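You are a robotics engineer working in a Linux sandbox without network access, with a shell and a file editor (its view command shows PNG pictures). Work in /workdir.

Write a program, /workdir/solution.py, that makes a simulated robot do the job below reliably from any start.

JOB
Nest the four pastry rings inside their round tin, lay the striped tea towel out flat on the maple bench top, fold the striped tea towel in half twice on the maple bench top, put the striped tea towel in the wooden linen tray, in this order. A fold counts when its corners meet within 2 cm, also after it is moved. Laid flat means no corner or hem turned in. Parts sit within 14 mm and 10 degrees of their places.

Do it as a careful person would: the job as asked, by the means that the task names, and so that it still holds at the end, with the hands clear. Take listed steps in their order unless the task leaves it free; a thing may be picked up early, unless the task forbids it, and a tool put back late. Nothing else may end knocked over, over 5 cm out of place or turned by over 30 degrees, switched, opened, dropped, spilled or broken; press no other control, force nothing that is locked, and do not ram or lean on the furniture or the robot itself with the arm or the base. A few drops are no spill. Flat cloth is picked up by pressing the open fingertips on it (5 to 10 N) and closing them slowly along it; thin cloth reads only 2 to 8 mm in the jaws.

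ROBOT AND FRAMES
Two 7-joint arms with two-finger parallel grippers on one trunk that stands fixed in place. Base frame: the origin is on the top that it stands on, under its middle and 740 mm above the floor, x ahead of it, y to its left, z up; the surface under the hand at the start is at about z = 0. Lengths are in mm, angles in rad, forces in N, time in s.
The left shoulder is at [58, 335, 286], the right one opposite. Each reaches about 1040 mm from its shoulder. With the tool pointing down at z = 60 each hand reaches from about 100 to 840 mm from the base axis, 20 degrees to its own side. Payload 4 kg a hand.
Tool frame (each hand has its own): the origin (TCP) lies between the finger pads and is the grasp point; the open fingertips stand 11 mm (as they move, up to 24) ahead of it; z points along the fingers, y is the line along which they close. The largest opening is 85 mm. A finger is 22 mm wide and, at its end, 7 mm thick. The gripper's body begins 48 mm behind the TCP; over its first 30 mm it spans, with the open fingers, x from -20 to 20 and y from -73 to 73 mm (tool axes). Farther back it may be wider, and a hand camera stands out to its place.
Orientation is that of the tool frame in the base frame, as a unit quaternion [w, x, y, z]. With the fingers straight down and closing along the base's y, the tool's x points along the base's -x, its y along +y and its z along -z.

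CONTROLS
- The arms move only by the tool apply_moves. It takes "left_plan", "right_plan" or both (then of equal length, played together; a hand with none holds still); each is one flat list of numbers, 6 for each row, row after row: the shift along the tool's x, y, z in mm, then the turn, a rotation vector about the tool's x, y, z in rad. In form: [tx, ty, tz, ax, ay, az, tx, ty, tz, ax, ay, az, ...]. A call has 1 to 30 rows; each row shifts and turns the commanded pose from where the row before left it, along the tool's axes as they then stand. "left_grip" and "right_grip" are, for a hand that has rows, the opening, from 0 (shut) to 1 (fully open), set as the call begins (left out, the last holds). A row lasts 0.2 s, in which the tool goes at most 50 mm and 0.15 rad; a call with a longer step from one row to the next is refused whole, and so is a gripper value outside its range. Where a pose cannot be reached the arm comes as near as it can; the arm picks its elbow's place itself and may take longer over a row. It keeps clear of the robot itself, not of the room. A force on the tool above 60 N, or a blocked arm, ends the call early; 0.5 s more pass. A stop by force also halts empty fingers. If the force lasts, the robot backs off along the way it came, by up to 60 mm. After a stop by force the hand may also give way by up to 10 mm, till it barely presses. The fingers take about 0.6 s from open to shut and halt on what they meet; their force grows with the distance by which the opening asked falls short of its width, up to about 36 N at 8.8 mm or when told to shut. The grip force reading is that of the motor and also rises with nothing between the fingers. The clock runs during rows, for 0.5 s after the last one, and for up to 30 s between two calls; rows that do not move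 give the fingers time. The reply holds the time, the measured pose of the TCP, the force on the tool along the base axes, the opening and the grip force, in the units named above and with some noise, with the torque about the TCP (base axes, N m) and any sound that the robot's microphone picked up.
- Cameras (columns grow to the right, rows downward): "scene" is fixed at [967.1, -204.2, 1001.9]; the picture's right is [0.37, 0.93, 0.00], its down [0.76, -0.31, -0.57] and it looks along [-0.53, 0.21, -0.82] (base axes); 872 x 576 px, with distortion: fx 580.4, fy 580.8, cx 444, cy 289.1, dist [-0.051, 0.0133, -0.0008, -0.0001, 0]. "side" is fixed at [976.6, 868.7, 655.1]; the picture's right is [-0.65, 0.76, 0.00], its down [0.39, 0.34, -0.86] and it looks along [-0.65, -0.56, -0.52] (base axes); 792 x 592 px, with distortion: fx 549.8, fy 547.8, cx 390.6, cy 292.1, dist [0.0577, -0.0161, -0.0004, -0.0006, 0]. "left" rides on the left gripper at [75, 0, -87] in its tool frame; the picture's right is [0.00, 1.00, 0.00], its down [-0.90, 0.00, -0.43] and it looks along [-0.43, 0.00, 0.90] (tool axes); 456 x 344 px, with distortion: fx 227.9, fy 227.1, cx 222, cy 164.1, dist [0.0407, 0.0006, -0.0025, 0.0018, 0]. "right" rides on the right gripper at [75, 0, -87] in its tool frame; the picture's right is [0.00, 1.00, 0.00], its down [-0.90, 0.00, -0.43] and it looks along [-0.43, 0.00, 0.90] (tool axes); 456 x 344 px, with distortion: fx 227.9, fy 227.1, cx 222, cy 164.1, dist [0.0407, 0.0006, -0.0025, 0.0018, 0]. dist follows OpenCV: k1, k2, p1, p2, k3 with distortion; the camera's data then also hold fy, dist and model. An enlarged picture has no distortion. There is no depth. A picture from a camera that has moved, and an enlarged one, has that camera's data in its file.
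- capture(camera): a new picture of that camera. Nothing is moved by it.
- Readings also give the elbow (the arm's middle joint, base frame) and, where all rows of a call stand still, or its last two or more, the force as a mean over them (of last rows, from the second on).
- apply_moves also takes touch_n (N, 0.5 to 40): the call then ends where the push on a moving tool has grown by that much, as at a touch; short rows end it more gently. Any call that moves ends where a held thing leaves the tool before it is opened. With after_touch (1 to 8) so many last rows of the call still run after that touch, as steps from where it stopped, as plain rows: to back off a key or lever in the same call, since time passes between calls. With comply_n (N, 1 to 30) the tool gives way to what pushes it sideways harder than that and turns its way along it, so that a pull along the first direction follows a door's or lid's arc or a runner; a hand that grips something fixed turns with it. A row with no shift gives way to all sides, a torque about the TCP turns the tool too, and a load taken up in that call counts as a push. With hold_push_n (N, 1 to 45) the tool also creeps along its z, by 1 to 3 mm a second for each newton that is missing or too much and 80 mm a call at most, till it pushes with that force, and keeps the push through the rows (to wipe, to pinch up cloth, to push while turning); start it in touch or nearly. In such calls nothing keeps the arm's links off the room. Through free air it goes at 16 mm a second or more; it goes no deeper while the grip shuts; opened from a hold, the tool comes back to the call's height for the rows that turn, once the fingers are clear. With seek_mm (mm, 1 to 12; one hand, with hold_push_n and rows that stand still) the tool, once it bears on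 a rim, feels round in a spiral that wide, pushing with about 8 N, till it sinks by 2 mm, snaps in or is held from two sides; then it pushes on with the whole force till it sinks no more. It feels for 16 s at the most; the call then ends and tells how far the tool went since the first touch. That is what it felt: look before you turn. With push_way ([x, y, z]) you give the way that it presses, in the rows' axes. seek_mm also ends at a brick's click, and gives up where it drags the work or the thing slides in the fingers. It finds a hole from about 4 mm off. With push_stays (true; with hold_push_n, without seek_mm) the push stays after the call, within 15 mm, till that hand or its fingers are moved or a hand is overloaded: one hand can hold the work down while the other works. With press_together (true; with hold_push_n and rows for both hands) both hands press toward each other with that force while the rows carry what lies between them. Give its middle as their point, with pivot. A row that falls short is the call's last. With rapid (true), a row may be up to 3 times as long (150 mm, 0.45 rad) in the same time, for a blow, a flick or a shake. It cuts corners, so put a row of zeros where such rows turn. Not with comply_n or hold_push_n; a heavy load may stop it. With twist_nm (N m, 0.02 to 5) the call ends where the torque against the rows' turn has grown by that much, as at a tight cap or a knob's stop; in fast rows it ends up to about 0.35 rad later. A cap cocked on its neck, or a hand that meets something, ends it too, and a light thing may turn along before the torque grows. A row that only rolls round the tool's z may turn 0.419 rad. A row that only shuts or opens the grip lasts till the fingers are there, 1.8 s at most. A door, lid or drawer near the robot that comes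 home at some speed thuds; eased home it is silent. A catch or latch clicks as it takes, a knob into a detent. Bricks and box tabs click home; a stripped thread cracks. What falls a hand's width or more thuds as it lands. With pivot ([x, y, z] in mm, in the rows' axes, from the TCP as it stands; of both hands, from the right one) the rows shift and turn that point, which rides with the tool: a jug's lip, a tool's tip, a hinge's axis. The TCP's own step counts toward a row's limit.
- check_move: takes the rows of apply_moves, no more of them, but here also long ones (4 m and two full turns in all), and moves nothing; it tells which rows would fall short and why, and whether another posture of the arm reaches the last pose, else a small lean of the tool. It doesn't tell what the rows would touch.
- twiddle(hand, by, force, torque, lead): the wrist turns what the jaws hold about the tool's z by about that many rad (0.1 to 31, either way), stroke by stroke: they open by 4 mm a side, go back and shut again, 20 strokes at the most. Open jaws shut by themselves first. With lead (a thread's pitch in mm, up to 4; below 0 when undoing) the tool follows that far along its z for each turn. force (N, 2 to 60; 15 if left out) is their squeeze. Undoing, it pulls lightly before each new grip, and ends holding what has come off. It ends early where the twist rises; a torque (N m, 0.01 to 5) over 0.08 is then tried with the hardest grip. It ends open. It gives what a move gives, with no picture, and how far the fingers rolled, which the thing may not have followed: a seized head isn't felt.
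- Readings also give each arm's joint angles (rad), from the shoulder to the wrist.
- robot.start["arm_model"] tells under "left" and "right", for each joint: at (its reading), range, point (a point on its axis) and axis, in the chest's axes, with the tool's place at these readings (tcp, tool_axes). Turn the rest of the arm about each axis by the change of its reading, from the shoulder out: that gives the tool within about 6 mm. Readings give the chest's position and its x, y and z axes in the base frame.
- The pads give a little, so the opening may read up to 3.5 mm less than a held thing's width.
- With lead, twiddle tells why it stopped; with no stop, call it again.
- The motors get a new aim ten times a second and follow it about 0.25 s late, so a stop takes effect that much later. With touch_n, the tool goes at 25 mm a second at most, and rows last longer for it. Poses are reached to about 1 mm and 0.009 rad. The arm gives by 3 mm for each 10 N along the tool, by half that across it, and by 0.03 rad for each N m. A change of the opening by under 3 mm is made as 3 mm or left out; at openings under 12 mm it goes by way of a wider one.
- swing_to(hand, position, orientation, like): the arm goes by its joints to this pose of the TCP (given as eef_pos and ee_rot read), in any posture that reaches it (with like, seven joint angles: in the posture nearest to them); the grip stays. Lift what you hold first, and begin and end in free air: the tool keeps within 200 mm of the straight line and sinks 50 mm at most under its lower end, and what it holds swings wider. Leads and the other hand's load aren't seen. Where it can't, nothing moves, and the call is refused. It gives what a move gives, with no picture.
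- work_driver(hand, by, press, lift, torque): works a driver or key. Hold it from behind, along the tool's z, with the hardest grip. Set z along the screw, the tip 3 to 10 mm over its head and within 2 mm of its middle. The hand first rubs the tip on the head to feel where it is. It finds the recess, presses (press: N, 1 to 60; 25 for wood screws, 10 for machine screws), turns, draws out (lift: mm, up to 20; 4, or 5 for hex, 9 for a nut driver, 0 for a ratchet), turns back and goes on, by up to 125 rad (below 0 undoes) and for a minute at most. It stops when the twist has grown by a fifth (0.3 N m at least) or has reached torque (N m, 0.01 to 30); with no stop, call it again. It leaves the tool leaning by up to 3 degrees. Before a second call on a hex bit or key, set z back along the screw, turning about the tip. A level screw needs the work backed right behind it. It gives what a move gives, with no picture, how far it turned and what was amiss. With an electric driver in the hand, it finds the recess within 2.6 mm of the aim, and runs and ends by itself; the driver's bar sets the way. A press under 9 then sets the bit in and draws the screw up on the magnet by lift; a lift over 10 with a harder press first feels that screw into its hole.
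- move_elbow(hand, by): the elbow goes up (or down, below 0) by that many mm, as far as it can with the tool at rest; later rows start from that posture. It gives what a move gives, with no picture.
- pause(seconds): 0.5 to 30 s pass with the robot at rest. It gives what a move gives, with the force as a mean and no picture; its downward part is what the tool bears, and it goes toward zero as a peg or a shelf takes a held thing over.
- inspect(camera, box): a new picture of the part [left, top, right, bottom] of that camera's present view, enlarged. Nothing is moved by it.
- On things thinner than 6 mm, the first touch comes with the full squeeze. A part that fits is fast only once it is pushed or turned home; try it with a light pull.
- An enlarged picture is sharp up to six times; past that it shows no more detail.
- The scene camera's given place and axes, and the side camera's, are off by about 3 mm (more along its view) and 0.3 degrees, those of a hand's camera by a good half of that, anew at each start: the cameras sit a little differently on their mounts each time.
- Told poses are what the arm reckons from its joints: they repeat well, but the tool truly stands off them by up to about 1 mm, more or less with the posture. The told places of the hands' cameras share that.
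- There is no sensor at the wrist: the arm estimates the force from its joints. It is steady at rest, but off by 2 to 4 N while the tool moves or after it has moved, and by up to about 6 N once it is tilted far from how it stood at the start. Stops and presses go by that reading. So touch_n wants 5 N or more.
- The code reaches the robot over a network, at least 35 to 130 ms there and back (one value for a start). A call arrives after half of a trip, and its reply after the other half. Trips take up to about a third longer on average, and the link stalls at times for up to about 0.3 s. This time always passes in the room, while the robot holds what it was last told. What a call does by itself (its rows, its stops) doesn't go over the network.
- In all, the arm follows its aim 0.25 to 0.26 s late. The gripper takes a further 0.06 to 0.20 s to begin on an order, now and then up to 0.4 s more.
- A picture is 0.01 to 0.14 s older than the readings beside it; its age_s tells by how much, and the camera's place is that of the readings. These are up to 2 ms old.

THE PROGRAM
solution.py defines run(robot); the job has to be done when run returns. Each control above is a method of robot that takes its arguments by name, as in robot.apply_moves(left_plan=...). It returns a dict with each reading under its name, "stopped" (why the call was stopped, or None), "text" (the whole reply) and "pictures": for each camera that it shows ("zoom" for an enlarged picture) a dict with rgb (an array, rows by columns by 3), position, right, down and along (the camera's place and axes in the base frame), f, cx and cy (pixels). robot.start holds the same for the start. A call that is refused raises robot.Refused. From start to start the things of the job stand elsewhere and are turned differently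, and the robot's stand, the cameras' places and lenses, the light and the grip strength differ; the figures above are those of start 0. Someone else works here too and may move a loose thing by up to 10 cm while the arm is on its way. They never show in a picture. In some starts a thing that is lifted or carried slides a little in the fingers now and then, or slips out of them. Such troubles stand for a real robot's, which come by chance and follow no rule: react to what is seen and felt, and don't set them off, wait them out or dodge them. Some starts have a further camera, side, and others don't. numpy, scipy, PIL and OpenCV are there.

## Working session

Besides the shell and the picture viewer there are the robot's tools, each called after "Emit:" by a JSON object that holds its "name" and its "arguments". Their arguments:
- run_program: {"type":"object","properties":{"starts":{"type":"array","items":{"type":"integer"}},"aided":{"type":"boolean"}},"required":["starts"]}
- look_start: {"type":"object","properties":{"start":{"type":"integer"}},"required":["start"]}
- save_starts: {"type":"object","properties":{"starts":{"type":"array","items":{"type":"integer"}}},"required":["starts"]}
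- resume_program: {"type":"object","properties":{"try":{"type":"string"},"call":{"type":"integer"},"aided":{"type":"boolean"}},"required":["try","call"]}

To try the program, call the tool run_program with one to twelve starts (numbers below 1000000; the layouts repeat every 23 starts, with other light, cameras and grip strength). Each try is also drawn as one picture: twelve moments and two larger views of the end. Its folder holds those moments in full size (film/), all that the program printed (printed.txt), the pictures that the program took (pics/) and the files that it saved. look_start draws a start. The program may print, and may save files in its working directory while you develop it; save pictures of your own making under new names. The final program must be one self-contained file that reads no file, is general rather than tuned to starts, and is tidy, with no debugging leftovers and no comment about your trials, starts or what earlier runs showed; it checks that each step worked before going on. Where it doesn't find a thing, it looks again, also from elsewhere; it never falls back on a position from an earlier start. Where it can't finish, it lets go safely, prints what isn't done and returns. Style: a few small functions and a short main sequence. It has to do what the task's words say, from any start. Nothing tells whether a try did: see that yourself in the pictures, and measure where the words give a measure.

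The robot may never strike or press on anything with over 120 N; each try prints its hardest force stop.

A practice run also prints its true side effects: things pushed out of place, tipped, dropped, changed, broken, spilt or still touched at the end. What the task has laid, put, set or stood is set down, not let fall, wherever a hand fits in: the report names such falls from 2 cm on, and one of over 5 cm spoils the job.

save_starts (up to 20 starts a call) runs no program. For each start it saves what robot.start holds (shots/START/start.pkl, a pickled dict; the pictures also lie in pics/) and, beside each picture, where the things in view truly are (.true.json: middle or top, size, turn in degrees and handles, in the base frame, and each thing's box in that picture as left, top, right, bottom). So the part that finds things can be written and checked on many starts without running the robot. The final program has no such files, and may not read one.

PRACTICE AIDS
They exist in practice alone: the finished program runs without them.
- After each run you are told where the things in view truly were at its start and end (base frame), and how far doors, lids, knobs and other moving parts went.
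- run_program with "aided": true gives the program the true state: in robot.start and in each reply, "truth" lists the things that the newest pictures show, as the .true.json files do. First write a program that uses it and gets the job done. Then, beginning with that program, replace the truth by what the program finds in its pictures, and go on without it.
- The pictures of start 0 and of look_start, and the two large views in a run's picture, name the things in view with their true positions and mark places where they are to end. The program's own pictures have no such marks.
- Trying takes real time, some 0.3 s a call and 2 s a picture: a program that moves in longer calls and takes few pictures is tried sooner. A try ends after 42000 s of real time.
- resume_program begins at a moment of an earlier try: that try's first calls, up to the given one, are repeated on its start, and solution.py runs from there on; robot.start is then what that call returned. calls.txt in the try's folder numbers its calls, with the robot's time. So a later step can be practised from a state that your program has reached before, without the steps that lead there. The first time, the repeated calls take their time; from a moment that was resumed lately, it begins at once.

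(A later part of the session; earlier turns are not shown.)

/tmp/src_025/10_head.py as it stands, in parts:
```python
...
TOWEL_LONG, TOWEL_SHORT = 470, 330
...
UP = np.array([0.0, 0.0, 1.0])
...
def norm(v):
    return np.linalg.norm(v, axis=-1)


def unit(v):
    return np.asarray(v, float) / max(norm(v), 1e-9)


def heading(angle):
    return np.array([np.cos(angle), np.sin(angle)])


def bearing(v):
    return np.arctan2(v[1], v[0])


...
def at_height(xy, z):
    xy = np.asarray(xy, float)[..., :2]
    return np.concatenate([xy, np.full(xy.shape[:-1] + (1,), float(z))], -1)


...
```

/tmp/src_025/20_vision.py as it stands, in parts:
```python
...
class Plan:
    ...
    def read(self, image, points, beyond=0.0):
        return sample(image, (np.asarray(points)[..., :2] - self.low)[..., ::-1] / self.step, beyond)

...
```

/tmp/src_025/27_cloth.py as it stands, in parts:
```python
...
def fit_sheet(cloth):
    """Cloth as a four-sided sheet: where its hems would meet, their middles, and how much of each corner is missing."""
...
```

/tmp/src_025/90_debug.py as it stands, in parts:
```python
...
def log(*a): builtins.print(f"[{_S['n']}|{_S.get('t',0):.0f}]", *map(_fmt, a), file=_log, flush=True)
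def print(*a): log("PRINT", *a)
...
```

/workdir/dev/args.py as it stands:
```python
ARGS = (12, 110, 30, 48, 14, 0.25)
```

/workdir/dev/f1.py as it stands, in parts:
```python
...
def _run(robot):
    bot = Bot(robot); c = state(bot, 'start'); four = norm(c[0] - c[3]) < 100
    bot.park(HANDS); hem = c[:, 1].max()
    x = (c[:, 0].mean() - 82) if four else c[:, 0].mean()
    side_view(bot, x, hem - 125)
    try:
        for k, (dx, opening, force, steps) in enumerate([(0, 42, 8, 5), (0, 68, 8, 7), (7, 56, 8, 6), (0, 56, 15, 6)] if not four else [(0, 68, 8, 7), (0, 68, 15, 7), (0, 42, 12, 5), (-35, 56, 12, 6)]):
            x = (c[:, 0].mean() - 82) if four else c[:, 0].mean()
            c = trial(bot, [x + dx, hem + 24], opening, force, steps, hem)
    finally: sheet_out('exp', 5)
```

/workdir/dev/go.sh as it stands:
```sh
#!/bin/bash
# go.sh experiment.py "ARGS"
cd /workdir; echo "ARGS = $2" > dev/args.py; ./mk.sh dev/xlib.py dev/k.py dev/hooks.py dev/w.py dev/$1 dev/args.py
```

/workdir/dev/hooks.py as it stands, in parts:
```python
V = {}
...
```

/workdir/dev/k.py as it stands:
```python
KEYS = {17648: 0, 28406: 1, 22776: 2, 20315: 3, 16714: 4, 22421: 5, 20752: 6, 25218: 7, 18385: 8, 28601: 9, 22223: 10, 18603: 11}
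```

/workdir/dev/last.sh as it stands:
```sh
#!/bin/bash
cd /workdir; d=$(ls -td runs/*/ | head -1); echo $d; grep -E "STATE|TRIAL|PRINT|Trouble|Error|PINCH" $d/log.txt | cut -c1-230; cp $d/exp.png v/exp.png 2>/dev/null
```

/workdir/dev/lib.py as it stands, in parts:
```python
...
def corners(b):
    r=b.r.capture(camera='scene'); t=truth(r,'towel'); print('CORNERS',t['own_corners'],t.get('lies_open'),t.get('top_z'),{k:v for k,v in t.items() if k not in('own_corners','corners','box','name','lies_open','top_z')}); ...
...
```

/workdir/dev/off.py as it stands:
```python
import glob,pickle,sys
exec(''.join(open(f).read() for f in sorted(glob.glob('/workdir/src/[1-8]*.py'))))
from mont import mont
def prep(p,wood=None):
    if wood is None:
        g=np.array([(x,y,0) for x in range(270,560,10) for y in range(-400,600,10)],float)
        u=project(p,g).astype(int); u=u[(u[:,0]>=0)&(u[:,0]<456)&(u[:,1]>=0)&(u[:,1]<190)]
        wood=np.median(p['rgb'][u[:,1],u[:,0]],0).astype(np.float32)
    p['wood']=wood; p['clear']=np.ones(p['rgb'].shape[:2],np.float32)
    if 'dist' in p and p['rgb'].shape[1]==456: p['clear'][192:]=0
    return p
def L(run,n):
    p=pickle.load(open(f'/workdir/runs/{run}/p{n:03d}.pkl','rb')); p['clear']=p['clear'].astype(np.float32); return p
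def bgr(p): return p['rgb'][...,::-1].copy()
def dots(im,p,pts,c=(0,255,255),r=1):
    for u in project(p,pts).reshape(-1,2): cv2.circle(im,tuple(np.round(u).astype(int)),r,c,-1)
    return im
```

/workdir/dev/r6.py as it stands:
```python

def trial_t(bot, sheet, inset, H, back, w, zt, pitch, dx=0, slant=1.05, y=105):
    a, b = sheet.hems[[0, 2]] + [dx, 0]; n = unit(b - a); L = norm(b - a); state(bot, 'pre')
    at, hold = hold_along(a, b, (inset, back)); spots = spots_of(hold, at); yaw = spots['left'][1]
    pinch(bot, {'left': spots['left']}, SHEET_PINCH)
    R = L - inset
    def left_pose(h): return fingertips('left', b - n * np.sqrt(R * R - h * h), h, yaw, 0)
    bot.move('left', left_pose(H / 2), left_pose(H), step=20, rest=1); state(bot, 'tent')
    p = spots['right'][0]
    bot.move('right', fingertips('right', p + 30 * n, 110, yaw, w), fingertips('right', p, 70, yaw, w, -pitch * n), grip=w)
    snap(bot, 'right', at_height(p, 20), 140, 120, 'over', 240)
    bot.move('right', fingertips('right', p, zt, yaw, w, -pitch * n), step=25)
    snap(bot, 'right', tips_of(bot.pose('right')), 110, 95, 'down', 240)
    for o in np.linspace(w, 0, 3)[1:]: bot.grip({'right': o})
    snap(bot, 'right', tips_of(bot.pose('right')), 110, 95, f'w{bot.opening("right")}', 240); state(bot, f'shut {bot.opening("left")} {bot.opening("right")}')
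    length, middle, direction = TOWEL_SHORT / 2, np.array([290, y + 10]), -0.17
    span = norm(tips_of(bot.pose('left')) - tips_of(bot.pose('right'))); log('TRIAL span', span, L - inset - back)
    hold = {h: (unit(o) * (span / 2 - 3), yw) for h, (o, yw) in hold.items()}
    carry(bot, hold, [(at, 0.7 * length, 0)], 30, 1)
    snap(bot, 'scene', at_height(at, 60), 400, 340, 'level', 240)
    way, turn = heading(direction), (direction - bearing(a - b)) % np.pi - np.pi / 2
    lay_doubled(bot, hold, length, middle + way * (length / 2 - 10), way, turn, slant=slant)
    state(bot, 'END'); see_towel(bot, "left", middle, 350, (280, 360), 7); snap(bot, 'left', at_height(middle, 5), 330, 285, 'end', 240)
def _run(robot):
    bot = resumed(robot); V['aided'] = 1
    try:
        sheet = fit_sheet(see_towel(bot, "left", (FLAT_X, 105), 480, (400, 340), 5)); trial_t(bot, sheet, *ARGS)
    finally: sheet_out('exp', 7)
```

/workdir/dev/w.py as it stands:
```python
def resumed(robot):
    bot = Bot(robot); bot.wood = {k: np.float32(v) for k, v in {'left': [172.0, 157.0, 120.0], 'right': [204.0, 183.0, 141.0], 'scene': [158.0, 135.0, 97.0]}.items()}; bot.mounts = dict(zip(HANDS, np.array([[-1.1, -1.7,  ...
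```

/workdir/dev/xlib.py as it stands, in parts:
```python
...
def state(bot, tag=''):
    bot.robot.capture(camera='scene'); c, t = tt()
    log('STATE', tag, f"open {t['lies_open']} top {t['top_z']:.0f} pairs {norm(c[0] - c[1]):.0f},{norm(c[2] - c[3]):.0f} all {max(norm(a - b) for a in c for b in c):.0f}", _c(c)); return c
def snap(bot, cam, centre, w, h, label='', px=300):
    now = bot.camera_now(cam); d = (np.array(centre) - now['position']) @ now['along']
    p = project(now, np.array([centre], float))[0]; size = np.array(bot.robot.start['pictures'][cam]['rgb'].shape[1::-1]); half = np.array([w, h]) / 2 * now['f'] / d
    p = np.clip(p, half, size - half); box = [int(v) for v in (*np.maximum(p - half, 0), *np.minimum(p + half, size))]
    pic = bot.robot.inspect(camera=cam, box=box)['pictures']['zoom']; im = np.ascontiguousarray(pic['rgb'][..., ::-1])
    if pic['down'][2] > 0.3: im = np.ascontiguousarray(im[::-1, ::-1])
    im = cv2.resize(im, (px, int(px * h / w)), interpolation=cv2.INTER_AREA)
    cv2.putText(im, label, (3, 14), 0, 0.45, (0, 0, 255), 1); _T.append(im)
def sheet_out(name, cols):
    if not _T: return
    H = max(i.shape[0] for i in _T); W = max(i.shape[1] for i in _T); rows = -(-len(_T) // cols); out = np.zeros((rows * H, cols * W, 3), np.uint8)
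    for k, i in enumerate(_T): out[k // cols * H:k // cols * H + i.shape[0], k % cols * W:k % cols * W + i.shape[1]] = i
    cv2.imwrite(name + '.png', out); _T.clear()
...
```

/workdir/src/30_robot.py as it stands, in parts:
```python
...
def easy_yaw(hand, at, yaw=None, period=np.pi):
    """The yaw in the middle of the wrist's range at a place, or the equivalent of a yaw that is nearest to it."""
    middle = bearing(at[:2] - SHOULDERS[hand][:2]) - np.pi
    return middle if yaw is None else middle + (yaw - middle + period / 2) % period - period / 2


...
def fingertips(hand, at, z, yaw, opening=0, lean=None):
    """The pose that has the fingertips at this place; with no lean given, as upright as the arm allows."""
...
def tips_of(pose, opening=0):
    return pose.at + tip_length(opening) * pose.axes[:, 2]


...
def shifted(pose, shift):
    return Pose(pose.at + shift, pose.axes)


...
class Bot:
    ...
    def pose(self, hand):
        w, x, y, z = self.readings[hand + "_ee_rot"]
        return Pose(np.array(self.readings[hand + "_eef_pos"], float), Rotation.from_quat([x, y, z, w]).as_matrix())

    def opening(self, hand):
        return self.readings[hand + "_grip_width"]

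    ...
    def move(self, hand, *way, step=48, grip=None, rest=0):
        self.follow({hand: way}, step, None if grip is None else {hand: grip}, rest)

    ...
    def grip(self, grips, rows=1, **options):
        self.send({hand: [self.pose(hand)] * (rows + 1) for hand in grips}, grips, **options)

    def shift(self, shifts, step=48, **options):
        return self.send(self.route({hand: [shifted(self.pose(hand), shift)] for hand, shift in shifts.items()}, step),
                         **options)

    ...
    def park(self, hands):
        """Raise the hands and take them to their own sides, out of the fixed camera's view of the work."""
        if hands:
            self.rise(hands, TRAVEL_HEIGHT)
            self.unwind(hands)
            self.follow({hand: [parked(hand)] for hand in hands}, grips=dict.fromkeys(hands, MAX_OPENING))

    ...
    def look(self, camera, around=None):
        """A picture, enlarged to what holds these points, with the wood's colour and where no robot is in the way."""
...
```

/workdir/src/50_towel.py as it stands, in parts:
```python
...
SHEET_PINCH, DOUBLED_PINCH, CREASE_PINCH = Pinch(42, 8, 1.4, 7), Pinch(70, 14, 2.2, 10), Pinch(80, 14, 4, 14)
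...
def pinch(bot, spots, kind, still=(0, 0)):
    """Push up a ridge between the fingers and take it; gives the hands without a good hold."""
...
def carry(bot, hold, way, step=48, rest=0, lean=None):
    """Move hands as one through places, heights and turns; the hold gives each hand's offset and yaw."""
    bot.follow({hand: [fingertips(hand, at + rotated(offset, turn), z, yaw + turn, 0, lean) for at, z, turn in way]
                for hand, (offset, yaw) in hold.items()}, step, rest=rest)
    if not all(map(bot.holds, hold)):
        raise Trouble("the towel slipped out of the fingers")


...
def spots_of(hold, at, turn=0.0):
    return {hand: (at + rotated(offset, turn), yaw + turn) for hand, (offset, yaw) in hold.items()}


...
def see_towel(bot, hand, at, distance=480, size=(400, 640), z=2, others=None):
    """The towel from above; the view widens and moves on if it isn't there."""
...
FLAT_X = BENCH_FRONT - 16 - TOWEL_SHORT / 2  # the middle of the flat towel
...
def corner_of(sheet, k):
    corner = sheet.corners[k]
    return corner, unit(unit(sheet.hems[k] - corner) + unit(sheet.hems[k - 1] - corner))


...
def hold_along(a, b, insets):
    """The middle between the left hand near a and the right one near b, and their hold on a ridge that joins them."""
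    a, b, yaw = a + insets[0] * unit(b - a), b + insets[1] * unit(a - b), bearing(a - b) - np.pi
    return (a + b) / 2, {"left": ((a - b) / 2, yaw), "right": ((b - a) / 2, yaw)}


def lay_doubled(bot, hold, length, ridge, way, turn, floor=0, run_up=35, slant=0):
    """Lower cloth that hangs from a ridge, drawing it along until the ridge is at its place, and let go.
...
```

```bash
cd /workdir; dev/last.sh
```

```text
runs/035_start16/
[4|295] STATE pre open 0.51 top 15 pairs 9,6 all 336 [[561,-2,1],[556,-8,5],[225,-8,5],[227,-4,1]]
[14|309] PINCH l2.4/13 
[16|310] STATE tent open 0.37 top 124 pairs 8,5 all 320 [[554,45,1],[550,40,5],[234,36,5],[237,38,1]]
[24|328] STATE shut 2.4 4.8 open 0.34 top 124 pairs 14,10 all 292 [[541,39,1],[529,34,5],[255,27,5],[249,34,1]]
[24|328] TRIAL span 188.53 192.01
[28|333] STATE hang open 0.09 top 200 pairs 23,21 all 33 [[134,15,37],[145,31,49],[116,18,58],[124,22,39]]
[30|336] STATE laid open 0.26 top 39 pairs 28,18 all 31 [[197,4,1],[222,16,1],[210,-5,5],[194,3,3]]
[33|340] STATE END open 0.27 top 29 pairs 28,18 all 31 [[195,5,1],[221,16,1],[208,-5,5],[193,4,3]]
```

View /workdir/v/exp.png

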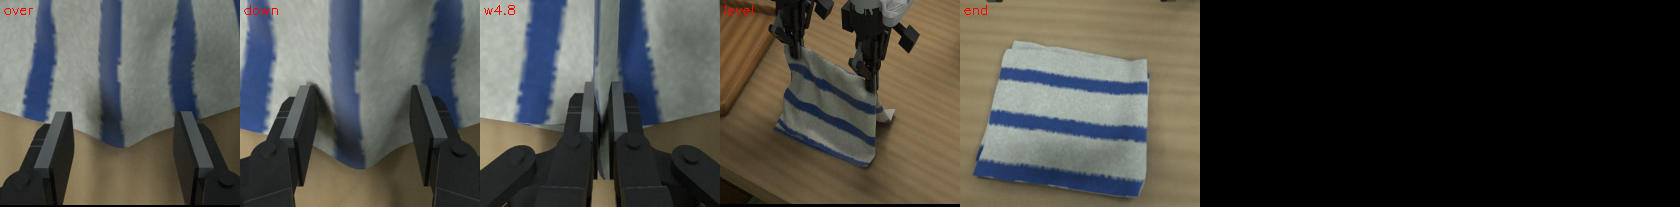

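```bash
cd /workdir; python3 - <<'E'
s=open('dev/r6.py').read()
s=s.replace("def trial_t(bot, sheet, inset, H, back, w, zt, pitch, dx=0, slant=1.05, y=105):","def trial_t(bot, sheet, inset, H, back, w, zt, pitch, pull=10, deeper=0, dx=0, slant=1.05, y=105):")
s=s.replace("R = L - inset\n","R = L - inset + pull\n")
s=s.replace("state(bot, 'tent')","state(bot, 'tent'); snap(bot, 'scene', at_height(b - 90 * n, 50), 330, 285, 'tent', 280)")
s=s.replace("    snap(bot, 'right', at_height(p, 20), 140, 120, 'over', 240)\n","")
s=s.replace("p + 30 * n, 110, yaw, w), fingertips('right', p, 70,","p + 30 * n, 130, yaw, w), fingertips('right', p, zt + 55,")
s=s.replace("span / 2 - 3","span / 2 - 2")
open('dev/r6.py','w').write(s)
E
dev/go.sh r6.py "(10, 140, 45, 40, 32, 0.25)"
```

```text
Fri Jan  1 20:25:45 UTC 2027
```

Emit:
{"name": "resume_program", "arguments": {"try": "029_start16", "call": 223, "aided": true}}

```text
start 16: the program ran to its end; ended at 340 s after 39 calls; force stops 0; side effects: linen tray was pushed out of place; picture: runs/036_start16/film.png
truly, at the start (base frame, mm): shallow round tin middle [441.0, 631.0, 17.0], turned -177.0 degrees; red pastry ring middle [464.0, 482.0, 24.0], turned 76.0 degrees; yellow pastry ring middle [342.0, 415.0, 20.0], turned 106.0 degrees; green pastry ring middle [294.0, 567.0, 24.0], turned -79.0 degrees; blue pastry ring middle [395.0, 489.0, 24.0], turned -79.0 degrees; striped tea towel middle [323.0, 188.0, 23.0], its own corners [[332.0, 223.0, 1.0], [259.0, 82.0, 2.0], [349.0, 130.0, 31.0], [436.0, 328.0, 2.0]], 20% lying open; maple bench top top [182.0, 180.0, 0.0], turned 90.0 degrees; wooden linen tray top [360.0, -210.0, 6.0], turned 102.0 degrees; long drying board middle [391.0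, 537.0, 5.0], turned 101.0 degrees; wooden linen tray middle [360.0, -210.0, 15.0], turned 102.0 degrees
truly, at the end (base frame, mm): shallow round tin middle [441.0, 631.0, 17.0], turned -177.0 degrees; red pastry ring middle [440.0, 632.0, 27.0], turned 109.0 degrees; yellow pastry ring middle [440.0, 632.0, 27.0], turned 128.0 degrees; green pastry ring middle [440.0, 633.0, 27.0], turned -86.0 degrees; blue pastry ring middle [441.0, 632.0, 27.0], turned -66.0 degrees; striped tea towel middle [305.0, 86.0, 7.0], its own corners [[222.0, -19.0, 1.0], [245.0, 4.0, 1.0], [215.0, -7.0, 2.0], [212.0, 1.0, 1.0]], 25% lying open; maple bench top top [182.0, 180.0, 0.0], turned 90.0 degrees; wooden linen tray top [362.0, -276.0, 6.0], turned 102.0 degrees; wooden linen tray middle [362.0, -276.0, 15.0], turned 102.0 degrees
truly, parts that move: cream bakery box right back ear turns from 90 (shut) to 0 (open) degrees: 0 at the start, 0 to 0 on the way, 0 at the end; cream bakery box right side turns from 90 (shut) to 0 (open) degrees: 0 at the start, 0 to 0 on the way, 0 at the end; cream bakery box right lid wing turns from 90 (shut) to 0 (open) degrees: 0 at the start, 0 to 0 on the way, 0 at the end; cream bakery box back wall turns from 90 (shut) to 0 (open) degrees: -0 at the start, -0 to -0 on the way, -0 at the end; cream bakery box lid turns from 90 (shut) to 0 (open) degrees: 0 at the start, 0 to 0 on the way, 0 at the end; cream bakery box right front ear turns from 90 (shut) to 0 (open) degrees: -0 at the start, -0 to -0 on the way, -0 at the end; cream bakery box front wall turns from 90 (shut) to 0 (open) degrees: -0 at the start, -0 to -0 on the way, -0 at the end; cream bakery box wall top turns from 90 (shut) to 0 (open) degrees: -0 at the start, -0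 to -0 on the way, -0 at the end
```

```bash
cd /workdir; dev/last.sh
```

```text
runs/036_start16/
[4|295] STATE pre open 0.51 top 15 pairs 9,6 all 336 [[561,-2,1],[556,-8,5],[225,-8,5],[227,-4,1]]
[14|309] PINCH l4.0/16 
[16|311] STATE tent open 0.29 top 154 pairs 8,5 all 292 [[541,64,1],[536,60,5],[249,55,4],[252,58,1]]
[24|324] STATE shut 4.0 3.6 open 0.26 top 154 pairs 7,5 all 260 [[523,55,1],[519,51,5],[263,48,4],[266,50,1]]
[24|324] TRIAL span 178.97 179.01
[28|330] STATE hang open 0.1 top 202 pairs 27,20 all 37 [[150,8,48],[155,35,48],[125,28,67],[141,32,56]]
[30|333] STATE laid open 0.23 top 43 pairs 30,5 all 31 [[223,-14,1],[245,7,1],[215,1,2],[214,6,1]]
[33|337] STATE END open 0.25 top 33 pairs 33,9 all 33 [[222,-19,1],[245,4,1],[215,-7,2],[212,1,1]]
```

View /workdir/v/exp.png

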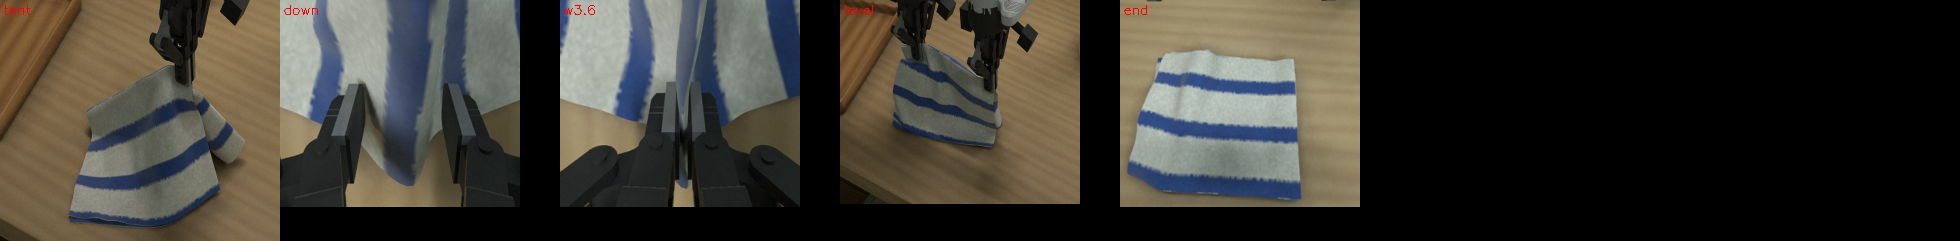

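```bash
cd /workdir; python3 - <<'E'
s=open('dev/r6.py').read()
s=s.replace("; snap(bot, 'scene', at_height(b - 90 * n, 50), 330, 285, 'tent', 280)","")
s=s.replace("    snap(bot, 'right', tips_of(bot.pose('right')), 110, 95, 'down', 240)\n","")
s=s.replace("""snap(bot, 'right', tips_of(bot.pose('right')), 110, 95, f'w{bot.opening("right")}', 240); ""","")
s=s.replace("""    snap(bot, 'scene', at_height(at, 60), 400, 340, 'level', 240)
""","""    def look(tag, p): state(bot, tag); snap(bot, 'scene', p, 300, 260, tag, 380)
    look('level', at_height(at, 60))
    carry(bot, hold, [(at, length + 20, 0)], 30, 4); look('free', at_height(at, 110))
""")
s=s.replace("""    lay_doubled(bot, hold, length, middle + way * (length / 2 - 10), way, turn, slant=slant)
""","""    ridge = middle + way * (length / 2 - 10); start = ridge - way * (length + 35); lean = -slant * way
    carry(bot, hold, [(start, length + 20, turn)], 35, 4, lean); look('hang', at_height(start, 100))
    carry(bot, hold, [(start + 10 * way, length, turn), (start + 75 * way, 115, turn)], 25, 0, lean); look('mid', at_height(start + 60 * way, 50))
    return
""").replace("sheet_out('exp', 7)","sheet_out('exp', 4)")
open('dev/r7.py','w').write(s)
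E
dev/go.sh r7.py "(10, 140, 45, 40, 32, 0.25)"
```

```text
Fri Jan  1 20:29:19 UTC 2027
```

Emit:
{"name": "resume_program", "arguments": {"try": "029_start16", "call": 223, "aided": true}}

```text
start 16: the program ran to its end; ended at 333 s after 36 calls; force stops 0; side effects: linen tray was pushed out of place; striped towel is still touched; picture: runs/037_start16/film.png
truly, at the start (base frame, mm): shallow round tin middle [441.0, 631.0, 17.0], turned -177.0 degrees; red pastry ring middle [464.0, 482.0, 24.0], turned 76.0 degrees; yellow pastry ring middle [342.0, 415.0, 20.0], turned 106.0 degrees; green pastry ring middle [294.0, 567.0, 24.0], turned -79.0 degrees; blue pastry ring middle [395.0, 489.0, 24.0], turned -79.0 degrees; striped tea towel middle [323.0, 188.0, 23.0], its own corners [[332.0, 223.0, 1.0], [259.0, 82.0, 2.0], [349.0, 130.0, 31.0], [436.0, 328.0, 2.0]], 20% lying open; maple bench top top [182.0, 180.0, 0.0], turned 90.0 degrees; wooden linen tray top [360.0, -210.0, 6.0], turned 102.0 degrees; long drying board middle [391.0, 537.0, 5.0], turned 101.0 degrees; wooden linen tray middle [360.0, -210.0, 15.0], turned 102.0 degrees
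truly, at the end (base frame, mm): shallow round tin middle [441.0, 631.0, 17.0], turned -177.0 degrees; red pastry ring middle [440.0, 632.0, 27.0], turned 109.0 degrees; yellow pastry ring middle [440.0, 632.0, 27.0], turned 128.0 degrees; green pastry ring middle [440.0, 633.0, 27.0], turned -86.0 degrees; blue pastry ring middle [441.0, 632.0, 27.0], turned -66.0 degrees; striped tea towel middle [217.0, 111.0, 58.0], its own corners [[177.0, -4.0, 1.0], [218.0, 21.0, 1.0], [176.0, 28.0, 4.0], [172.0, 25.0, 3.0]], 14% lying open; maple bench top top [182.0, 180.0, 0.0], turned 90.0 degrees; wooden linen tray top [362.0, -276.0, 6.0], turned 102.0 degrees; wooden linen tray middle [362.0, -276.0, 15.0], turned 102.0 degrees; long drying board middle [391.0, 537.0, 5.0], turned 101.0 degrees; cream bakery box front wall middle [212.0, 20.0, -308.0], turned to -0.0 degrees (shut 90.0, open 0.0); cream bakery box right back ear middle [315.0, 216.0, -308.0], turned to 0.0 degrees (shut 90.0, open 0.0); cream bakery box wall top middle [212.0, -5.0, -308.0], turned to -0.0 degrees (shut 90.0, open 0.0); cream bakery box back wall middle [212.0, 217.0, -308.0], turned to -0.0 degrees (shut 90.0, open 0.0); cream bakery box inner wall middle [212.0, -29.0, -308.0], turned to 0.0 degrees (shut 90.0, open 0.0); cream bakery box right front ear middle [315.0, 18.0, -308.0], turned to -0.0 degrees (shut 90.0, open 0.0)
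truly, parts that move: cream bakery box right back ear turns from 90 (shut) to 0 (open) degrees: 0 at the start, 0 to 0 on the way, 0 at the end; cream bakery box right side turns from 90 (shut) to 0 (open) degrees: 0 at the start, 0 to 0 on the way, 0 at the end; cream bakery box right lid wing turns from 90 (shut) to 0 (open) degrees: 0 at the start, 0 to 0 on the way, 0 at the end; cream bakery box back wall turns from 90 (shut) to 0 (open) degrees: -0 at the start, -0 to -0 on the way, -0 at the end; cream bakery box lid turns from 90 (shut) to 0 (open) degrees: 0 at the start, 0 to 0 on the way, 0 at the end; cream bakery box right front ear turns from 90 (shut) to 0 (open) degrees: -0 at the start, -0 to -0 on the way, -0 at the end; cream bakery box front wall turns from 90 (shut) to 0 (open) degrees: -0 at the start, -0 to -0 on the way, -0 at the end; cream bakery box wall top turns from 90 (shut) to 0 (open) degrees: -0 at the start, -0 to -0 on the way, -0 at the end
```

```bash
cd /workdir; dev/last.sh
```

```text
runs/037_start16/
[4|295] STATE pre open 0.51 top 15 pairs 9,6 all 336 [[561,-2,1],[556,-8,5],[225,-8,5],[227,-4,1]]
[14|309] PINCH l2.4/19 
[16|311] STATE tent open 0.29 top 155 pairs 9,5 all 298 [[545,78,1],[539,72,5],[248,60,4],[251,63,1]]
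[21|323] STATE shut 2.4 3.2 open 0.26 top 155 pairs 9,9 all 263 [[525,70,1],[519,64,5],[267,52,6],[262,58,1]]
[21|323] TRIAL span 179.72 179.74
[23|325] STATE level open 0.16 top 149 pairs 23,8 all 133 [[460,4,1],[438,-1,6],[331,5,5],[327,10,1]]
[26|327] STATE free open 0.08 top 217 pairs 22,13 all 29 [[420,33,30],[424,40,51],[397,36,42],[403,41,32]]
[29|330] STATE hang open 0.1 top 204 pairs 36,24 all 44 [[146,4,44],[166,33,49],[123,36,58],[143,31,45]]
[32|333] STATE mid open 0.14 top 132 pairs 48,4 all 48 [[177,-4,1],[218,21,1],[175,28,4],[172,25,3]]
```

View /workdir/v/exp.png

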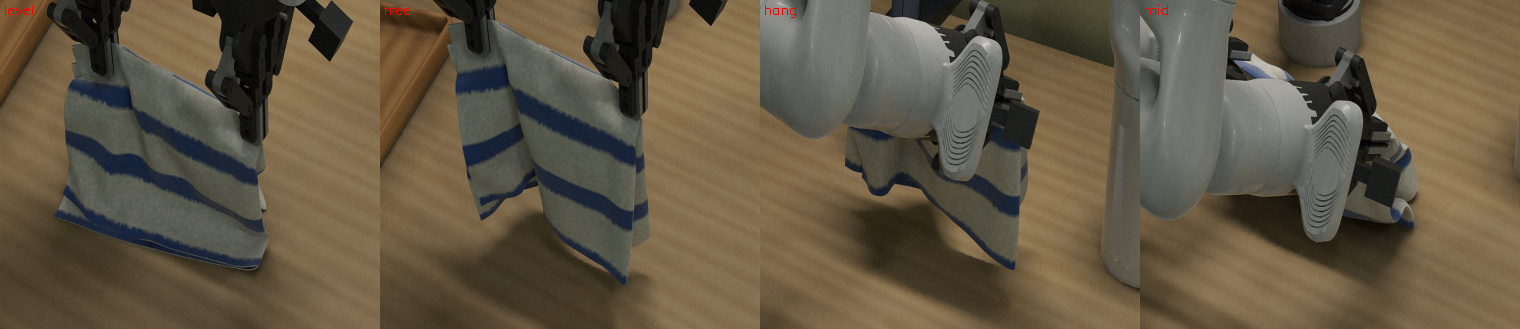

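```bash
cd /workdir; cat > dev/r7.py <<'E'

def trial_t(bot, sheet, inset, H, back, w, zt, pitch, pull=10, regrip=0, dx=0, slant=1.05, y=105):
    a, b = sheet.hems[[0, 2]] + [dx, 0]; n = unit(b - a); L = norm(b - a); state(bot, 'pre')
    def look(tag, p): state(bot, tag); snap(bot, 'scene', p, 300, 260, tag, 310)
    at, hold = hold_along(a, b, (inset, back)); spots = spots_of(hold, at); yaw = spots['left'][1]
    pinch(bot, {'left': spots['left']}, SHEET_PINCH)
    R = L - inset + pull
    def left_pose(h): return fingertips('left', b - n * np.sqrt(R * R - h * h), h, yaw, 0)
    bot.move('left', left_pose(H / 2), left_pose(H), step=20, rest=1); look('tent', at_height(b - 90 * n, 50))
    p = spots['right'][0]; goal = fingertips('right', p, zt, yaw, w, -pitch * n)
    bot.move('right', fingertips('right', p + 50 * n, 130, yaw, w), shifted(goal, -50 * goal.axes[:, 2]), grip=w)
    bot.move('right', goal, step=25)
    for o in np.linspace(w, 0, 3)[1:]: bot.grip({'right': o})
    look(f'shut {bot.opening("left")} {bot.opening("right")}', at_height(b - 90 * n, 50))
    length, middle, direction = TOWEL_SHORT / 2, np.array([290, y + 10]), -0.17
    span = norm(tips_of(bot.pose('left')) - tips_of(bot.pose('right'))); log('TRIAL span', span, L - inset - back)
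    hold = {h: (unit(o) * (span / 2 - 2), yw) for h, (o, yw) in hold.items()}
    if regrip:
        carry(bot, hold, [(at, 70, 0)], 30, 1); bot.grip({'left': 30}); bot.shift({'left': at_height(regrip * n, -12)}); bot.grip({'left': 0})
        hold['left'] = (hold['left'][0] + regrip * n, yaw); log('TRIAL regrip', bot.opening('left'))
    carry(bot, hold, [(at, 0.7 * length, 0), (at, length + 20, 0)], 30, 4); look('free', at_height(at, 110))
    way, turn = heading(direction), (direction - bearing(a - b)) % np.pi - np.pi / 2
    lay_doubled(bot, hold, length, middle + way * (length / 2 - 10), way, turn, slant=slant)
    state(bot, 'END'); see_towel(bot, "left", middle, 350, (280, 360), 7); snap(bot, 'left', at_height(middle, 5), 330, 285, 'end', 310)
def _run(robot):
    bot = resumed(robot); V['aided'] = 1
    try:
        sheet = fit_sheet(see_towel(bot, "left", (FLAT_X, 105), 480, (400, 340), 5)); trial_t(bot, sheet, *ARGS)
    finally: sheet_out('exp', 4)
E
dev/go.sh r7.py "(10, 140, 36, 40, 24, 0.6)"
```

```text
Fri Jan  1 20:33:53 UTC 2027
```

Emit:
{"name": "resume_program", "arguments": {"try": "029_start16", "call": 223, "aided": true}}

```text
start 16: the program ran to its end; ended at 346 s after 39 calls; force stops 0; side effects: linen tray was pushed out of place; picture: runs/038_start16/film.png
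truly, at the start (base frame, mm): shallow round tin middle [441.0, 631.0, 17.0], turned -177.0 degrees; red pastry ring middle [464.0, 482.0, 24.0], turned 76.0 degrees; yellow pastry ring middle [342.0, 415.0, 20.0], turned 106.0 degrees; green pastry ring middle [294.0, 567.0, 24.0], turned -79.0 degrees; blue pastry ring middle [395.0, 489.0, 24.0], turned -79.0 degrees; striped tea towel middle [323.0, 188.0, 23.0], its own corners [[332.0, 223.0, 1.0], [259.0, 82.0, 2.0], [349.0, 130.0, 31.0], [436.0, 328.0, 2.0]], 20% lying open; maple bench top top [182.0, 180.0, 0.0], turned 90.0 degrees; wooden linen tray top [360.0, -210.0, 6.0], turned 102.0 degrees; long drying board middle [391.0, 537.0, 5.0], turned 101.0 degrees; wooden linen tray middle [360.0, -210.0, 15.0], turned 102.0 degrees
truly, at the end (base frame, mm): shallow round tin middle [441.0, 631.0, 17.0], turned -177.0 degrees; red pastry ring middle [440.0, 632.0, 27.0], turned 109.0 degrees; yellow pastry ring middle [440.0, 632.0, 27.0], turned 128.0 degrees; green pastry ring middle [440.0, 633.0, 27.0], turned -86.0 degrees; blue pastry ring middle [441.0, 632.0, 27.0], turned -66.0 degrees; striped tea towel middle [294.0, 102.0, 5.0], its own corners [[197.0, -1.0, 1.0], [232.0, 12.0, 1.0], [205.0, -2.0, 9.0], [196.0, 1.0, 2.0]], 26% lying open; maple bench top top [182.0, 180.0, 0.0], turned 90.0 degrees; wooden linen tray top [362.0, -276.0, 6.0], turned 102.0 degrees; wooden linen tray middle [362.0, -276.0, 15.0], turned 102.0 degrees
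truly, parts that move: cream bakery box right back ear turns from 90 (shut) to 0 (open) degrees: 0 at the start, 0 to 0 on the way, 0 at the end; cream bakery box right side turns from 90 (shut) to 0 (open) degrees: 0 at the start, 0 to 0 on the way, 0 at the end; cream bakery box right lid wing turns from 90 (shut) to 0 (open) degrees: 0 at the start, 0 to 0 on the way, 0 at the end; cream bakery box back wall turns from 90 (shut) to 0 (open) degrees: -0 at the start, -0 to -0 on the way, -0 at the end; cream bakery box lid turns from 90 (shut) to 0 (open) degrees: 0 at the start, 0 to 0 on the way, 0 at the end; cream bakery box right front ear turns from 90 (shut) to 0 (open) degrees: -0 at the start, -0 to -0 on the way, -0 at the end; cream bakery box wall top turns from 90 (shut) to 0 (open) degrees: -0 at the start, -0 to -0 on the way, -0 at the end; cream bakery box inner wall turns from 90 (shut) to 0 (open) degrees: 0 at the start, 0 to 0 on the way, 0 at the end
```

```bash
cd /workdir; dev/last.sh
```

```text
runs/038_start16/
[4|295] STATE pre open 0.51 top 15 pairs 9,6 all 336 [[561,-2,1],[556,-8,5],[225,-8,5],[227,-4,1]]
[14|314] PINCH l2.8/10 
[16|316] STATE tent open 0.3 top 155 pairs 8,5 all 299 [[545,76,1],[541,71,5],[246,61,4],[249,63,1]]
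[22|329] STATE shut 2.8 4.0 open 0.26 top 154 pairs 10,7 all 262 [[525,64,1],[518,59,6],[266,50,5],[263,55,1]]
[23|329] TRIAL span 192.17 188.74
[25|332] STATE free open 0.08 top 210 pairs 22,15 all 35 [[404,-2,34],[411,7,53],[378,-3,47],[389,-3,37]]
[28|335] STATE hang open 0.09 top 200 pairs 34,20 all 54 [[137,8,43],[167,18,55],[114,13,61],[125,16,45]]
[30|339] STATE laid open 0.25 top 39 pairs 38,12 all 39 [[197,-1,1],[233,12,1],[205,-3,9],[196,1,2]]
[33|342] STATE END open 0.26 top 27 pairs 37,12 all 38 [[197,-1,1],[232,12,1],[205,-2,9],[196,1,2]]
```

View /workdir/v/exp.png

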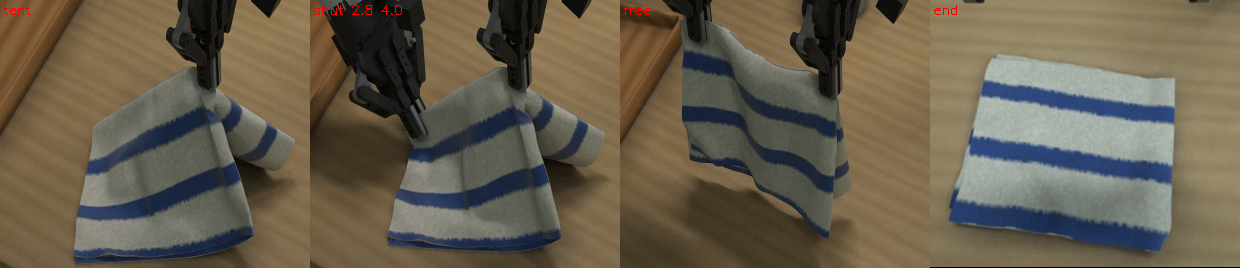

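```bash
cd /workdir; cat > dev/sum5.py <<'E'
import sys,glob,re,ast,numpy as np
for run in sys.argv[1:]:
  for d in sorted(glob.glob(f'/workdir/runs/{run}_start*'),key=lambda s:int(s.split('start')[1])):
    out=[];stage=None
    for l in open(d+'/log.txt'):
        if 'STAGE again' in l: break
        m=re.search(r'STEP (\w+)',l)
        if m:
            stage=m.group(1)
            if stage=='lay_outward': out.append('O')
            if stage=='lay_inward': out.append('I')
            if stage.startswith('smooth'): out.append('s'+stage[-1])
        if 'STATE hang' in l:
            c=np.array(ast.literal_eval(l[l.index('[['):])); out.append({'fold_across':'F1','fold_along':'F2','move_folded':'T'}.get(stage,stage)+str((c[:,2]-c[:,2].min()).tolist()).replace(' ',''))
        if 'STATE laid' in l: out.append('->'+re.search(r'pairs (\S+)',l).group(1)+('' if stage=='fold_across' else '/'+re.search(r'all (\S+)',l).group(1)))
    print(d.split('/')[-1],' '.join(out))
E
python3 dev/sum5.py 025 029
```

```text
025_start2 I O s3 s2 F1[5,3,0,5] ->8,9
025_start3 I O s0 s3 F1[0,1,0,2] ->9,7 F2[0,12,21,10] ->20,12/28
025_start6 I O s3 s2 F1[0,5,0,3] ->3,6 F2[1,0,14,2] ->7,10/10 I
025_start11 I O F1[1,2,0,1] ->8,8 F2[5,8,16,0] ->16,18/28
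025_start12 I O s0 s3 F1[0,1,4,2] ->6,13
025_start15 I O
025_start16 I O
025_start18 I O s1 s1 O s1 s1 O s1 s1 O
025_start19 I I
025_start20 I O s3 F1[1,0,0,1] ->5,8 F2[0,3,13,2] ->11,12/14 I
025_start21 I O s0 s3 F1[0,2,4,4] ->8,7 F2[0,4,28,2] ->10,17/17 I
025_start22 I O s1 s1 O s1 s1 O s1 s1 O
029_start0 I I O s2 O s2 I O F1[0,7,4,9] ->12,9 F2[27,42,29,0] ->16,44/44 T[13,38,18,0] ->25,55/60
029_start1 I I I O s2 F1[7,7,3,0] ->23,17 I
029_start3 I O s0 F1[0,2,1,2] ->10,4 F2[22,31,0,2] ->8,13/27 I O I O
029_start4 I F1[0,4,5,9] ->7,10 F2[0,20,17,2] ->32,23/37 T[0,19,18,8] ->26,33/33
029_start5 I F1[1,0,7,2] ->8,12 F2[4,0,15,4] ->3,14/23 I O O s3 I
029_start7 I F1[0,4,1,8] ->7,9 F2[2,7,33,0] ->13,35/35 I
029_start9 I F1[2,4,0,5] ->4,9 F2[0,2,15,6] ->8,13/13 T[1,0,7,3] ->5,6/7 I O O I
029_start16 I F1[0,4,4,6] ->9,6 F2[0,19,30,19] ->31,10/31 I
029_start18 I O F1[0,4,2,4] ->9,10 F2[0,17,52,42] ->30,16/65 I I O s1 O
029_start19 I F1[3,0,2,0] ->3,3 F2[0,0,14,12] ->12,2/14 T[0,3,19,0] ->11,23/23
029_start21 I O F1[0,3,2,4] ->9,9 F2[0,0,11,6] ->4,11/29 T[0,3,23,14] ->9,21/32 I O F1[2,1,0,7] ->8,8 F2[0,20,33,31] ->31,9/31 T[0,6,28,27] ->25,6/36
029_start22 I F1[3,6,0,6] ->10,9 F2[4,10,19,0] ->15,17/27 T[0,15,18,7] ->21,24/48 I F1[7,2,2,0] ->12,10 F2[3,47,19,0] ->152,126/152 I O F1[5,4,2,0] ->7,7 F2[4,0,1,8] ->17,8/18
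```

```bash
cd /workdir; ls runs/038_start16/pics | grep -v json | tr '\n' ' '; python3 - <<'E'
import cv2,glob,numpy as np
ims=[]
for r,idx in (('037',(0,1)),('038',(1,2))):
    fs=sorted(glob.glob(f'/workdir/runs/{r}_start16/pics/*zoom.png'))
    fs=fs[1:]
    for i in idx:
        im=cv2.imread(fs[i]); h,w=im.shape[:2]; ims.append(cv2.resize(im[int(h*.4):h, int(w*.1):int(w*.7)],(400,350),interpolation=cv2.INTER_CUBIC))
cv2.imwrite('/workdir/v/a.png',np.hstack(ims))
E
```

```text
261_zoom.png 262_left.png 263_right.png 264_scene.png 267_zoom.png 268_scene.png 281_scene.png 282_zoom.png 287_scene.png 288_zoom.png 290_scene.png 291_zoom.png 293_scene.png 295_scene.png 298_scene.png 300_zoom.png 301_zoom.png 
```

View /workdir/v/a.png

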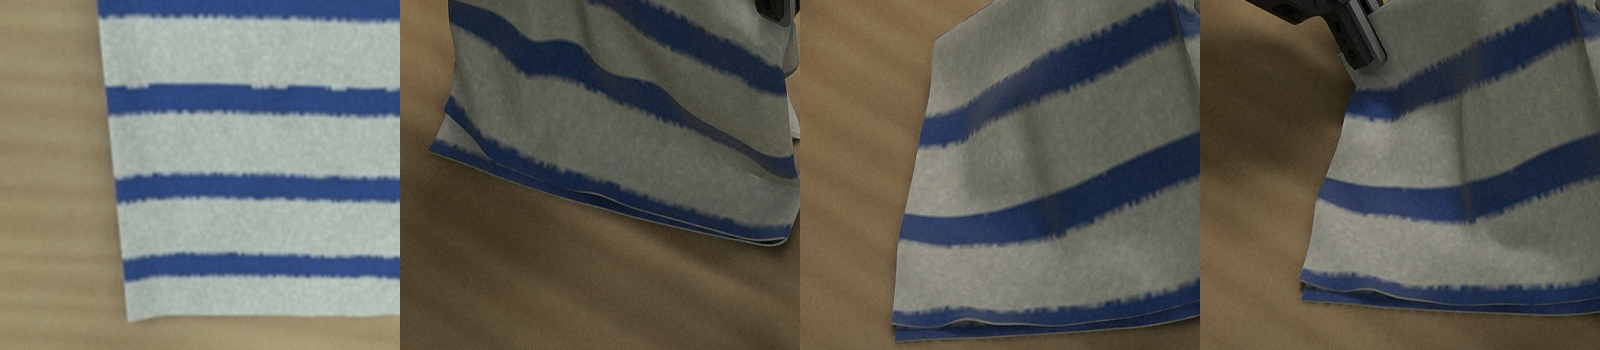

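```bash
cd /workdir; python3 - <<'E'
s=open('dev/r7.py').read()
s=s.replace("def _run(robot):","""def iron(bot, hand, corner, inward, taps):
    yaw = easy_yaw(hand, corner, bearing(inward))
    bot.move(hand, fingertips(hand, corner + 30 * inward, 80, yaw, 20))
    for d, w in taps:
        at = corner + d * inward
        bot.move(hand, fingertips(hand, at, 20, yaw, w), fingertips(hand, at, 9, yaw, w), grip=w)
        bot.grip({hand: w}, 5, hold_push_n=12); bot.shift({hand: 16 * UP})
    bot.shift({hand: 60 * UP})
def _run(robot):""")
s=s.replace("; trial_t(bot, sheet, *ARGS)","""
        c = sheet.corners[3]; snap(bot, 'scene', at_height(c + [-35, 35], 5), 150, 130, 'before', 310)
        iron(bot, 'right', *corner_of(sheet, 3), ((52, 36), (34, 20), (18, 6))); bot.park(['right']); snap(bot, 'scene', at_height(c + [-35, 35], 5), 150, 130, 'after', 310)
        trial_t(bot, sheet, *ARGS)""")
s=s.replace("look('tent', at_height(b - 90 * n, 50))","state(bot, 'tent')").replace("sheet_out('exp', 4)","sheet_out('exp', 5)")
open('dev/r7.py','w').write(s)
E
dev/go.sh r7.py "(10, 140, 36, 40, 24, 0.6)"
```

```text
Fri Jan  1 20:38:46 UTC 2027
```

Emit:
{"name": "resume_program", "arguments": {"try": "029_start16", "call": 223, "aided": true}}

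```text
start 16: the program ran to its end; ended at 360 s after 53 calls; force stops 0; side effects: linen tray was pushed out of place; picture: runs/039_start16/film.png
truly, at the start (base frame, mm): shallow round tin middle [441.0, 631.0, 17.0], turned -177.0 degrees; red pastry ring middle [464.0, 482.0, 24.0], turned 76.0 degrees; yellow pastry ring middle [342.0, 415.0, 20.0], turned 106.0 degrees; green pastry ring middle [294.0, 567.0, 24.0], turned -79.0 degrees; blue pastry ring middle [395.0, 489.0, 24.0], turned -79.0 degrees; striped tea towel middle [323.0, 188.0, 23.0], its own corners [[332.0, 223.0, 1.0], [259.0, 82.0, 2.0], [349.0, 130.0, 31.0], [436.0, 328.0, 2.0]], 20% lying open; maple bench top top [182.0, 180.0, 0.0], turned 90.0 degrees; wooden linen tray top [360.0, -210.0, 6.0], turned 102.0 degrees; long drying board middle [391.0, 537.0, 5.0], turned 101.0 degrees; wooden linen tray middle [360.0, -210.0, 15.0], turned 102.0 degrees
truly, at the end (base frame, mm): shallow round tin middle [441.0, 631.0, 17.0], turned -177.0 degrees; red pastry ring middle [440.0, 632.0, 27.0], turned 109.0 degrees; yellow pastry ring middle [440.0, 632.0, 27.0], turned 128.0 degrees; green pastry ring middle [440.0, 633.0, 27.0], turned -86.0 degrees; blue pastry ring middle [441.0, 632.0, 27.0], turned -66.0 degrees; striped tea towel middle [292.0, 111.0, 4.0], its own corners [[186.0, 12.0, 1.0], [210.0, 8.0, 1.0], [200.0, 6.0, 8.0], [186.0, 20.0, 2.0]], 26% lying open; maple bench top top [182.0, 180.0, 0.0], turned 90.0 degrees; wooden linen tray top [362.0, -276.0, 6.0], turned 102.0 degrees; wooden linen tray middle [362.0, -276.0, 15.0], turned 102.0 degrees
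truly, parts that move: cream bakery box right front ear turns from 90 (shut) to 0 (open) degrees: -0 at the start, -0 to -0 on the way, -0 at the end; cream bakery box right side turns from 90 (shut) to 0 (open) degrees: 0 at the start, 0 to 0 on the way, 0 at the end; cream bakery box right back ear turns from 90 (shut) to 0 (open) degrees: 0 at the start, 0 to 0 on the way, 0 at the end; cream bakery box right lid wing turns from 90 (shut) to 0 (open) degrees: 0 at the start, 0 to 0 on the way, 0 at the end; cream bakery box back wall turns from 90 (shut) to 0 (open) degrees: -0 at the start, -0 to -0 on the way, -0 at the end; cream bakery box lid turns from 90 (shut) to 0 (open) degrees: 0 at the start, 0 to 0 on the way, 0 at the end; cream bakery box wall top turns from 90 (shut) to 0 (open) degrees: -0 at the start, -0 to -0 on the way, -0 at the end; cream bakery box inner wall turns from 90 (shut) to 0 (open) degrees: 0 at the start, 0 to 0 on the way, 0 at the end
```

```bash
cd /workdir; dev/last.sh
```

```text
runs/039_start16/
[19|315] STATE pre open 0.51 top 14 pairs 9,5 all 336 [[565,0,1],[561,-7,5],[229,-11,4],[231,-7,1]]
[29|329] PINCH l2.4/15 
[31|331] STATE tent open 0.3 top 153 pairs 9,5 all 298 [[546,73,1],[540,67,5],[248,68,5],[250,70,1]]
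[36|343] STATE shut 2.4 3.6 open 0.28 top 153 pairs 13,10 all 278 [[532,64,1],[522,56,5],[260,63,5],[254,70,1]]
[37|343] TRIAL span 191.94 188.74
[39|346] STATE free open 0.07 top 204 pairs 20,19 all 29 [[402,4,24],[406,8,43],[378,4,39],[389,13,27]]
[42|350] STATE hang open 0.08 top 200 pairs 18,23 all 35 [[153,19,28],[154,21,46],[125,22,48],[136,32,30]]
[44|353] STATE laid open 0.26 top 37 pairs 25,21 all 28 [[186,12,1],[211,8,1],[201,6,8],[186,20,2]]
[47|356] STATE END open 0.26 top 25 pairs 24,21 all 27 [[186,12,1],[210,8,1],[200,6,8],[186,20,2]]
```

View /workdir/v/exp.png

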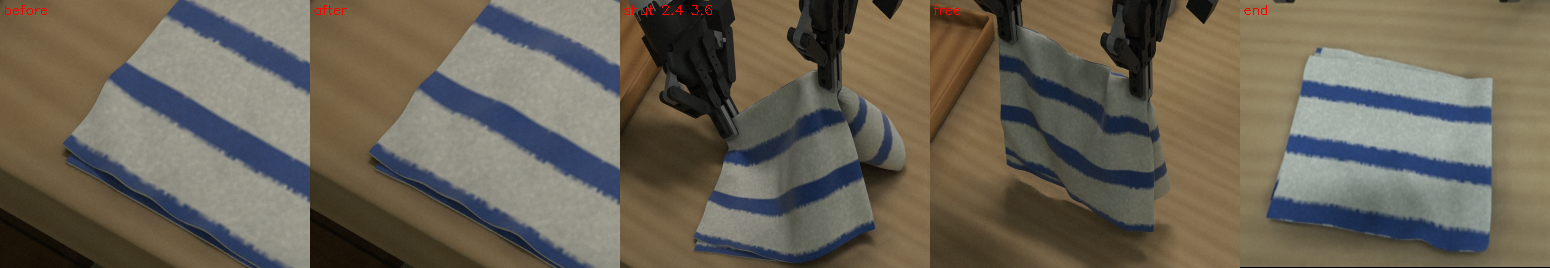

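```bash
cd /workdir; cat > dev/trailpics.py <<'E'
import sys,glob,re
out=[]
for run in sys.argv[1:]:
  for d in sorted(glob.glob(f'/workdir/runs/{run}_start*'),key=lambda s:int(s.split('start')[1])):
    t=open(d+'/log.txt').read(); t=t[t.index('STAGE room') if 'STAGE room' in t else 0:]
    ns=re.findall(r'\[(\d+)\|\d+\] SEEN',t)
    if len(ns)>1: out.append(f"{d.split('/')[-1]}:{ns[1]}")
print(' '.join(out))
E
python3 dev/tm.py a 8 220 $(python3 dev/trailpics.py 025 029)
```

```text
(no output)
```

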